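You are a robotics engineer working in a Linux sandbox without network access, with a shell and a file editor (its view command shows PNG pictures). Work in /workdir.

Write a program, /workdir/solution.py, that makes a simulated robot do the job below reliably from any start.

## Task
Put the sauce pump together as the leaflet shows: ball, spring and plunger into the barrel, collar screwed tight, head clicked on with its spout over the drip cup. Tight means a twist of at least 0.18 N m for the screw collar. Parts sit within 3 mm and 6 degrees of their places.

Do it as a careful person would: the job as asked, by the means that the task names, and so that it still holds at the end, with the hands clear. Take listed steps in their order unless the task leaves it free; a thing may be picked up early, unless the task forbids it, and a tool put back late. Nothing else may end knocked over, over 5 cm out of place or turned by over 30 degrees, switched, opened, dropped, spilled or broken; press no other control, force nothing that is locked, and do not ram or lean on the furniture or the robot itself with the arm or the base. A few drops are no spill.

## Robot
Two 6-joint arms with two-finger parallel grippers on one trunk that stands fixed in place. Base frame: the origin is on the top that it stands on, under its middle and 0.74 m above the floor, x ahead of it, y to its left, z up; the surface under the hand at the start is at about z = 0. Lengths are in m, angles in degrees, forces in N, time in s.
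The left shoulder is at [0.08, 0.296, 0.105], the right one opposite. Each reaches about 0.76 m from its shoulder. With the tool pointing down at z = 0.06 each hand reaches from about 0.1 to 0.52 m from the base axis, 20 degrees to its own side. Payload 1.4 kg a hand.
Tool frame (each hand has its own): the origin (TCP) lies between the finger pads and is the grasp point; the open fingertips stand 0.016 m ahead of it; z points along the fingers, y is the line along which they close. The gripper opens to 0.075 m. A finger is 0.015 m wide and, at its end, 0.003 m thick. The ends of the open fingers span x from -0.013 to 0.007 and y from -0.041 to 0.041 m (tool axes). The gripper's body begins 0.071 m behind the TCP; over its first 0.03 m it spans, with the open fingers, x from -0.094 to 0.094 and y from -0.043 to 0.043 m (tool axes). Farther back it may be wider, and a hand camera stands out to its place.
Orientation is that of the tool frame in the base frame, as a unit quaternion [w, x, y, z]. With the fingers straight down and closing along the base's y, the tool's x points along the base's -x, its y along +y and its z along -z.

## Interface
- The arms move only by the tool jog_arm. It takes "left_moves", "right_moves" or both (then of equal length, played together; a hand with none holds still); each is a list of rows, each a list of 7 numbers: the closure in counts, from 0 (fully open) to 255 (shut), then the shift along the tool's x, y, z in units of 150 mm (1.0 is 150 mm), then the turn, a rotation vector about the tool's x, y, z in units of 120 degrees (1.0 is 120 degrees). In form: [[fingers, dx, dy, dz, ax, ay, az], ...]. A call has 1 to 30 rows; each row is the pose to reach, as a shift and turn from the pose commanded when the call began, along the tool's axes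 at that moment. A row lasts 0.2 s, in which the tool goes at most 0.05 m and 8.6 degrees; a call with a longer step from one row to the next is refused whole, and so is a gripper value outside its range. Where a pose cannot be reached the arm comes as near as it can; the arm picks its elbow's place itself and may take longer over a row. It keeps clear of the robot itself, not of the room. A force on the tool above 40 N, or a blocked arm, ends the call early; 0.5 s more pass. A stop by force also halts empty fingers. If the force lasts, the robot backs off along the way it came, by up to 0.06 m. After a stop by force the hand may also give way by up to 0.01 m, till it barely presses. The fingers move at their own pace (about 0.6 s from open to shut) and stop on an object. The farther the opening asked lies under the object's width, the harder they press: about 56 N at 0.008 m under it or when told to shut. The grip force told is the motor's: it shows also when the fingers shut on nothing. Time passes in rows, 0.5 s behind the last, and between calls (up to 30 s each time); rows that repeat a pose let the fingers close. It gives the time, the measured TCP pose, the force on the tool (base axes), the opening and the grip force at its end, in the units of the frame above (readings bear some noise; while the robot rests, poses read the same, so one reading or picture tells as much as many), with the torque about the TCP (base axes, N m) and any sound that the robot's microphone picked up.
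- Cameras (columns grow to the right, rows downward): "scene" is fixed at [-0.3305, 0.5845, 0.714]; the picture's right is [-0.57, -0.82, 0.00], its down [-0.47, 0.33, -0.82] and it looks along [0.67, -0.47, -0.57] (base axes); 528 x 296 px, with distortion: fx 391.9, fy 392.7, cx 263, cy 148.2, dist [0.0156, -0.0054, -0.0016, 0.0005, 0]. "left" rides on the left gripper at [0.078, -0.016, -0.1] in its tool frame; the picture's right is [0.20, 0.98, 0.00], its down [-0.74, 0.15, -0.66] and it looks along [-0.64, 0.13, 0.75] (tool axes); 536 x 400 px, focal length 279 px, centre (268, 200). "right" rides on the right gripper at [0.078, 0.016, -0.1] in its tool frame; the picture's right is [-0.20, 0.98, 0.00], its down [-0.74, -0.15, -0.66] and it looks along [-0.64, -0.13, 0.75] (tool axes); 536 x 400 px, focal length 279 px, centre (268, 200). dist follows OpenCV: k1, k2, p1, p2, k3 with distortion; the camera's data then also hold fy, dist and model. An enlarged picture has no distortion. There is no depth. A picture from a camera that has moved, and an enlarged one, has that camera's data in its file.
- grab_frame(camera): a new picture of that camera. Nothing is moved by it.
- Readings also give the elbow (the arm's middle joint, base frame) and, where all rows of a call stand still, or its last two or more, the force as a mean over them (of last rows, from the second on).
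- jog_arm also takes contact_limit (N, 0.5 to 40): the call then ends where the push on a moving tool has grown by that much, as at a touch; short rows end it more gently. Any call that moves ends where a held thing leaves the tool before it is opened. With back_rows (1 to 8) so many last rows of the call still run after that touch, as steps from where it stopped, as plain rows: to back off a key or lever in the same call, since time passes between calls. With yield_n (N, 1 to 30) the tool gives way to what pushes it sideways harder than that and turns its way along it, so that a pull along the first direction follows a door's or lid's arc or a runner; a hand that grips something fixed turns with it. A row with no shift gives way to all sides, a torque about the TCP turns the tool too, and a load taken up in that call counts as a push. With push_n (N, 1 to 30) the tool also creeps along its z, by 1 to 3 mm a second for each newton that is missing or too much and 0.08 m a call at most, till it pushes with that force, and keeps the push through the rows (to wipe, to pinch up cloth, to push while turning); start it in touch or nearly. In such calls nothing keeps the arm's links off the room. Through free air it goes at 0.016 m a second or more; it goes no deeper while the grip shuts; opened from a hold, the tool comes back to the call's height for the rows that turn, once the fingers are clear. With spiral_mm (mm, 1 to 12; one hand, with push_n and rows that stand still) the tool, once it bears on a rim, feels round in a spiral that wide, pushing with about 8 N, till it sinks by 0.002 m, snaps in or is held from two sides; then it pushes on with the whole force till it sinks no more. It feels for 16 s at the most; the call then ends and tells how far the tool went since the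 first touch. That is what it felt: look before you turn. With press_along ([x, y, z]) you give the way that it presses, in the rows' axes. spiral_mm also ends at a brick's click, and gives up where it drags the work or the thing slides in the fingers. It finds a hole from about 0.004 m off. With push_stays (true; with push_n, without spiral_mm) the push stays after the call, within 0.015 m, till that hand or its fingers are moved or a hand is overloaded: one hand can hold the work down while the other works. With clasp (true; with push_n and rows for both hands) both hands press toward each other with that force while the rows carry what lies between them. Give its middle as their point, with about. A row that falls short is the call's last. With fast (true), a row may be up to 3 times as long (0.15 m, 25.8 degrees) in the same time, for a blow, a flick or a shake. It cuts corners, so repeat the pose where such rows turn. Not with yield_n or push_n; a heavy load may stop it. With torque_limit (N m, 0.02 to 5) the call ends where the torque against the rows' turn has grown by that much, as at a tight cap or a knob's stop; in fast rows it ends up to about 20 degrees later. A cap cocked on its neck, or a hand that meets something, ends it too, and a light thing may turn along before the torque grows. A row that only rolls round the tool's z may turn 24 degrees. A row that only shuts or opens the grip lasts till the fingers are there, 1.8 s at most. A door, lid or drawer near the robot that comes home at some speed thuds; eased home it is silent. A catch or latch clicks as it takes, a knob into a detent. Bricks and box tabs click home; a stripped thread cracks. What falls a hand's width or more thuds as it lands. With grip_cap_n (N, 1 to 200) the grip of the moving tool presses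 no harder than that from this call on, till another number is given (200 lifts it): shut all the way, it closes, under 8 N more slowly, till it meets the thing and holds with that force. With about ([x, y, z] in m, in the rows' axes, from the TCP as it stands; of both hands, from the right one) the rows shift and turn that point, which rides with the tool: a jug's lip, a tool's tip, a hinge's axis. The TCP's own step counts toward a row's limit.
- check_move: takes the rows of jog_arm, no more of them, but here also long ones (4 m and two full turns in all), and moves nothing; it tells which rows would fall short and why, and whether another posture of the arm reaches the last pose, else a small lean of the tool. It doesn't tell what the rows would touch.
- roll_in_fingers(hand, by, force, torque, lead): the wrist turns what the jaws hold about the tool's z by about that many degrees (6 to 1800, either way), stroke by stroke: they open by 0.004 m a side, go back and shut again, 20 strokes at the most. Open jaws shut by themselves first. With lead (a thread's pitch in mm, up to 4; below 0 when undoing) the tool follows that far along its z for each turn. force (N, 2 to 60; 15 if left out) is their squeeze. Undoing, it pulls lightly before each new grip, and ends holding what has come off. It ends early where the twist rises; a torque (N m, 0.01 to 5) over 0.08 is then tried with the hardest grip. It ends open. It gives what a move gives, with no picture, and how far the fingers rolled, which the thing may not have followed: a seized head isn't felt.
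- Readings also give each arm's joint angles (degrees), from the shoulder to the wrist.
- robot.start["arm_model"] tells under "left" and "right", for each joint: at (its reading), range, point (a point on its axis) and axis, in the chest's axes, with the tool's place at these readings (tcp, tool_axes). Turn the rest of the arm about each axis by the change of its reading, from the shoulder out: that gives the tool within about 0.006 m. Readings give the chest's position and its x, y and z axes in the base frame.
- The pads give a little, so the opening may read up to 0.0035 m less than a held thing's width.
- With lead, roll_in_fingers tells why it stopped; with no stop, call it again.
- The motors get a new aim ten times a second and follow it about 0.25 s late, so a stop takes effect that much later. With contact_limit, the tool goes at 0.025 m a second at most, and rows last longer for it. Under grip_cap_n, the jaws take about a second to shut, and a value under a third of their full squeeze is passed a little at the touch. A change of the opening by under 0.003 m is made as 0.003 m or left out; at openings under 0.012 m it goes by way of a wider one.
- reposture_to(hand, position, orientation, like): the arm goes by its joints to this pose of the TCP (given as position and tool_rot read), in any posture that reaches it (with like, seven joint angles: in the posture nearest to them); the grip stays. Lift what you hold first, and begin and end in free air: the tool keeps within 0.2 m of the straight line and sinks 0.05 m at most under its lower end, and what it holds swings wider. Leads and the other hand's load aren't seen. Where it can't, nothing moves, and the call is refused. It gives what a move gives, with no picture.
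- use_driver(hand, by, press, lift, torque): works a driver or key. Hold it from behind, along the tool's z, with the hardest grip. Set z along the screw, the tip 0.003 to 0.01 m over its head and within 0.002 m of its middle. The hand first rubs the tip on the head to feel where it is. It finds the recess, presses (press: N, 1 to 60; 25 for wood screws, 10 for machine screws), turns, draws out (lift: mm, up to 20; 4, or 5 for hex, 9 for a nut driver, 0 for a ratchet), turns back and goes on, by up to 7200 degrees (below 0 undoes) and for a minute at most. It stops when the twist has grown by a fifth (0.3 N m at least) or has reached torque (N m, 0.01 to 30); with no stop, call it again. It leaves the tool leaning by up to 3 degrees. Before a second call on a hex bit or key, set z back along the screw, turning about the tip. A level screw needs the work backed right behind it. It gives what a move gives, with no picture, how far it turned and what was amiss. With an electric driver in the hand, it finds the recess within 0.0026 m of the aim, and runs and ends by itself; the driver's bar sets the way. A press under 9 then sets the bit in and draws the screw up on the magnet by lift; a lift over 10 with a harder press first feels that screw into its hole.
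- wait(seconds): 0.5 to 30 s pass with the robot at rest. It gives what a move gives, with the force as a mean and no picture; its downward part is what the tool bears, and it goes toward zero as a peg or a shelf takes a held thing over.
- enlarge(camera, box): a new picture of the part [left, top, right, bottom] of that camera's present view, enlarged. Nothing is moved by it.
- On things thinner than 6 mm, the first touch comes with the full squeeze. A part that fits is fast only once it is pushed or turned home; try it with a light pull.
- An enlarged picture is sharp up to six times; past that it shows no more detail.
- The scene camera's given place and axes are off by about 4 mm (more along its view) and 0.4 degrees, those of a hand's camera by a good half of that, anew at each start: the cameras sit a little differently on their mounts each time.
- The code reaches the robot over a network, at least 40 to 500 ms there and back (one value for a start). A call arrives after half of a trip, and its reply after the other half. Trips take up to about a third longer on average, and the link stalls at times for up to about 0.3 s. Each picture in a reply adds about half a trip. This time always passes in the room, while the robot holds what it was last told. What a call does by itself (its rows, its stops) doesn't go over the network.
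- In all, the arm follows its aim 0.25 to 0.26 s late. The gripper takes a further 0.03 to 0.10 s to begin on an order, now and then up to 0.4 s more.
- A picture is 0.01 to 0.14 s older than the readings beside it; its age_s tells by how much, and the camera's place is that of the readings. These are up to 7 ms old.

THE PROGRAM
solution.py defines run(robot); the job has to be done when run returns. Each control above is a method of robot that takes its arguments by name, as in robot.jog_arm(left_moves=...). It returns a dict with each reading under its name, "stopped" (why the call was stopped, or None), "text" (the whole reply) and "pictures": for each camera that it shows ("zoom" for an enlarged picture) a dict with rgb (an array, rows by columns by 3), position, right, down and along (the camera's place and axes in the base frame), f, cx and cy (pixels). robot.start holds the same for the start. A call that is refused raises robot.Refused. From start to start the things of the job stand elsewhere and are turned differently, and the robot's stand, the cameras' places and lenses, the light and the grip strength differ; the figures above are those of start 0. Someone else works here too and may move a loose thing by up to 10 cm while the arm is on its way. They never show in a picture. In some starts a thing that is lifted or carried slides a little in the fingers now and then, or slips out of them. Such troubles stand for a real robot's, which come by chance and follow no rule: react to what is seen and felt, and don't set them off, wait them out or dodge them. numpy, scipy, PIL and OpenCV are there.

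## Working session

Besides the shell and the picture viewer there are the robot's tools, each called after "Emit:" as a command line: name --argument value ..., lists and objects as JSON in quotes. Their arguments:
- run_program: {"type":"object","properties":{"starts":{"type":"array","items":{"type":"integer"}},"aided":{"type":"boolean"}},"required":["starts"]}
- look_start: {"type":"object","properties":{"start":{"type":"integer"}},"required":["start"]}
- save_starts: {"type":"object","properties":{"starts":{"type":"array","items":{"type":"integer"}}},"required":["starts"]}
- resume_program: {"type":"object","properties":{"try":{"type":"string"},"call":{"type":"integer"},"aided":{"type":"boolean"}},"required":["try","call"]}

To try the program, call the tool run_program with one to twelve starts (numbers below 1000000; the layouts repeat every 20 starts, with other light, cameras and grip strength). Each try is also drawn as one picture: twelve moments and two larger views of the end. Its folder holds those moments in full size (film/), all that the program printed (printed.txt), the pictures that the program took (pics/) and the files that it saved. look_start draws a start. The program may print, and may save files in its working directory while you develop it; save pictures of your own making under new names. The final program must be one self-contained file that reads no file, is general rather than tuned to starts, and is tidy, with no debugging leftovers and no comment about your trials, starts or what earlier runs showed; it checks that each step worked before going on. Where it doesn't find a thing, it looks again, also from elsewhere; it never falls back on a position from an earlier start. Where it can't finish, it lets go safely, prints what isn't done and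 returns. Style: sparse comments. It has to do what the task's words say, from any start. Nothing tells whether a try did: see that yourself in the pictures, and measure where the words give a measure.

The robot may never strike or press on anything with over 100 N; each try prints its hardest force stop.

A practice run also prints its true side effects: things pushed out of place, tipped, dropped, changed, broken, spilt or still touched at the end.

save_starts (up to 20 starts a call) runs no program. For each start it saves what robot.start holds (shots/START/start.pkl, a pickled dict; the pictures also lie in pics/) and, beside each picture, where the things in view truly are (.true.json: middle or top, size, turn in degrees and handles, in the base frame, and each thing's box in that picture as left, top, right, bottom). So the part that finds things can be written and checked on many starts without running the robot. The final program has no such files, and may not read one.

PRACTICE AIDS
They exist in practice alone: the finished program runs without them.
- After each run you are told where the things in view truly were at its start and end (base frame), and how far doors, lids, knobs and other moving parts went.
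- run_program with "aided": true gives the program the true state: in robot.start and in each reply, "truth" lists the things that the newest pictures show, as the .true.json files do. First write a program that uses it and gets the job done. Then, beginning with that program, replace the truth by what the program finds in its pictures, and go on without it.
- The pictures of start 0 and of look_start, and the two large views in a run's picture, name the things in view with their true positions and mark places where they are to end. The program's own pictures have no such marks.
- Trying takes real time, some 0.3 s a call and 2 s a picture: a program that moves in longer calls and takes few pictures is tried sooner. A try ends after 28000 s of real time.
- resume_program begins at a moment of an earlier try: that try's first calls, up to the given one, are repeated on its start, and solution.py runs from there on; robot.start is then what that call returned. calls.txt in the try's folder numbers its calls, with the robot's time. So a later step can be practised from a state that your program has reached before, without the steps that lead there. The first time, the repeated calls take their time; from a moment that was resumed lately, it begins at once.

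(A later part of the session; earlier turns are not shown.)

View /workdir/v/a.png

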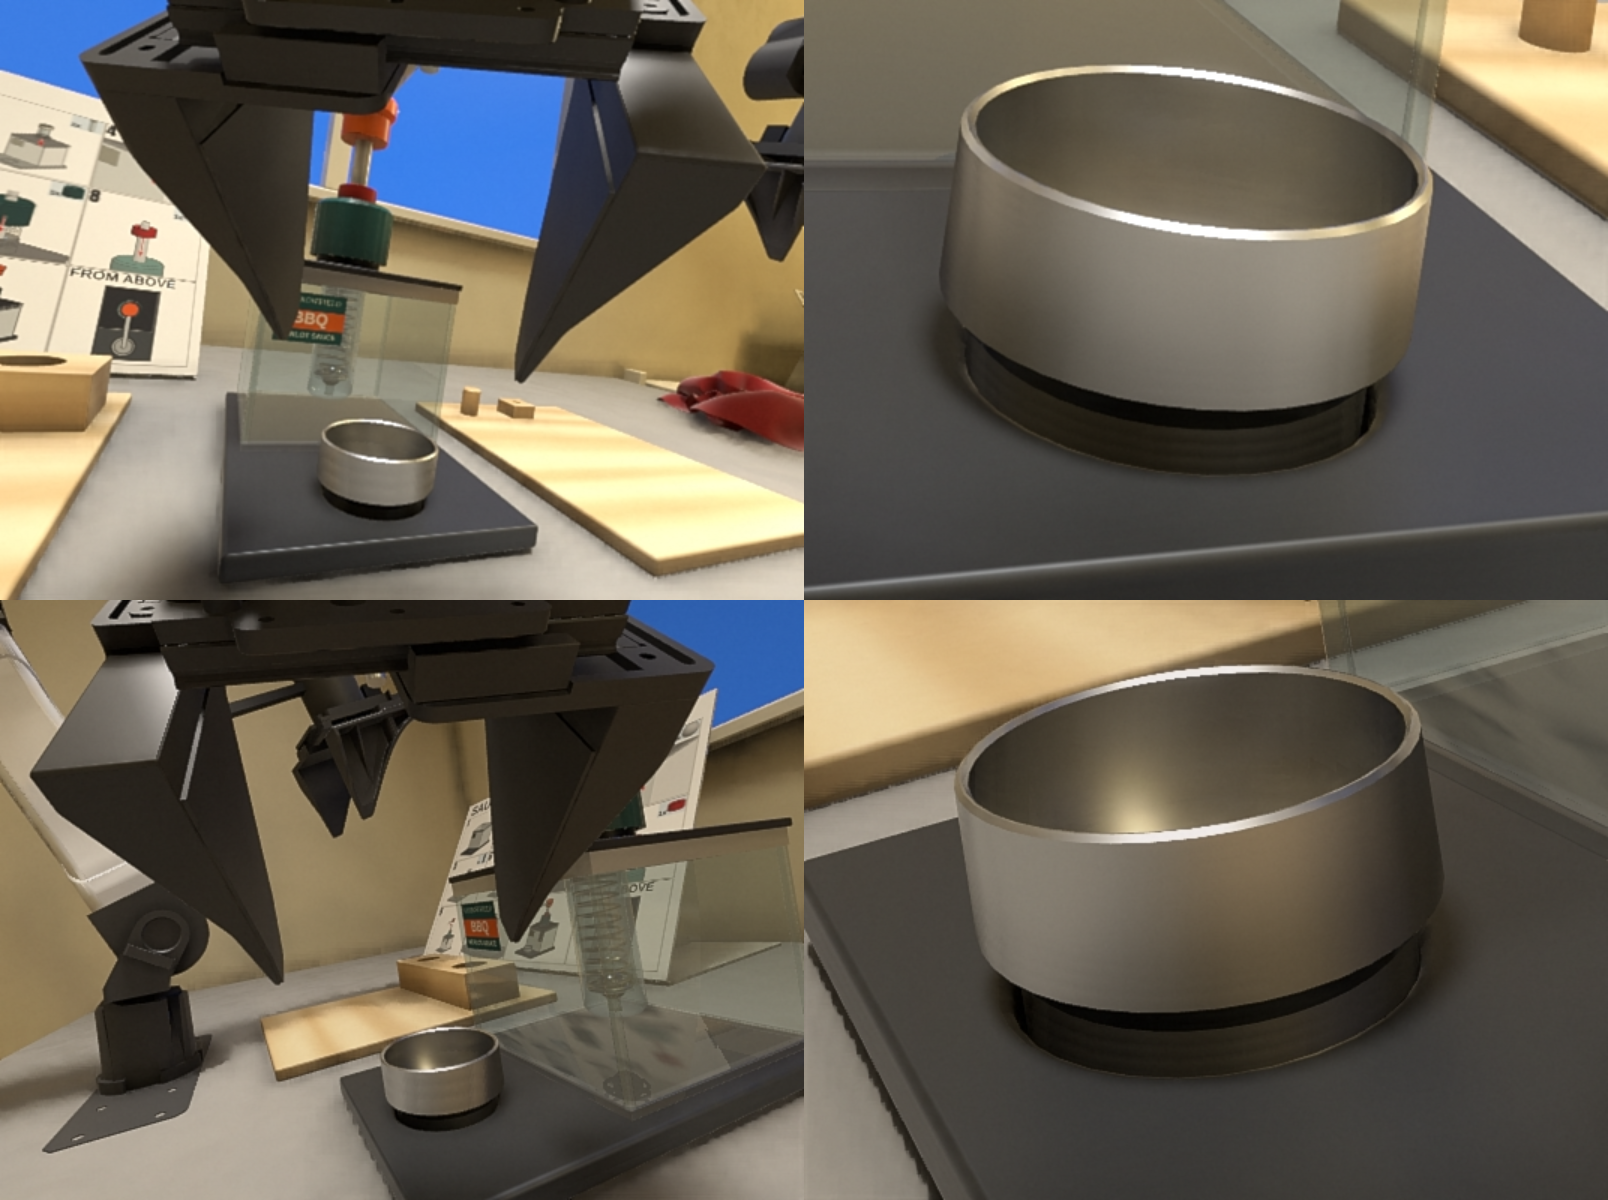

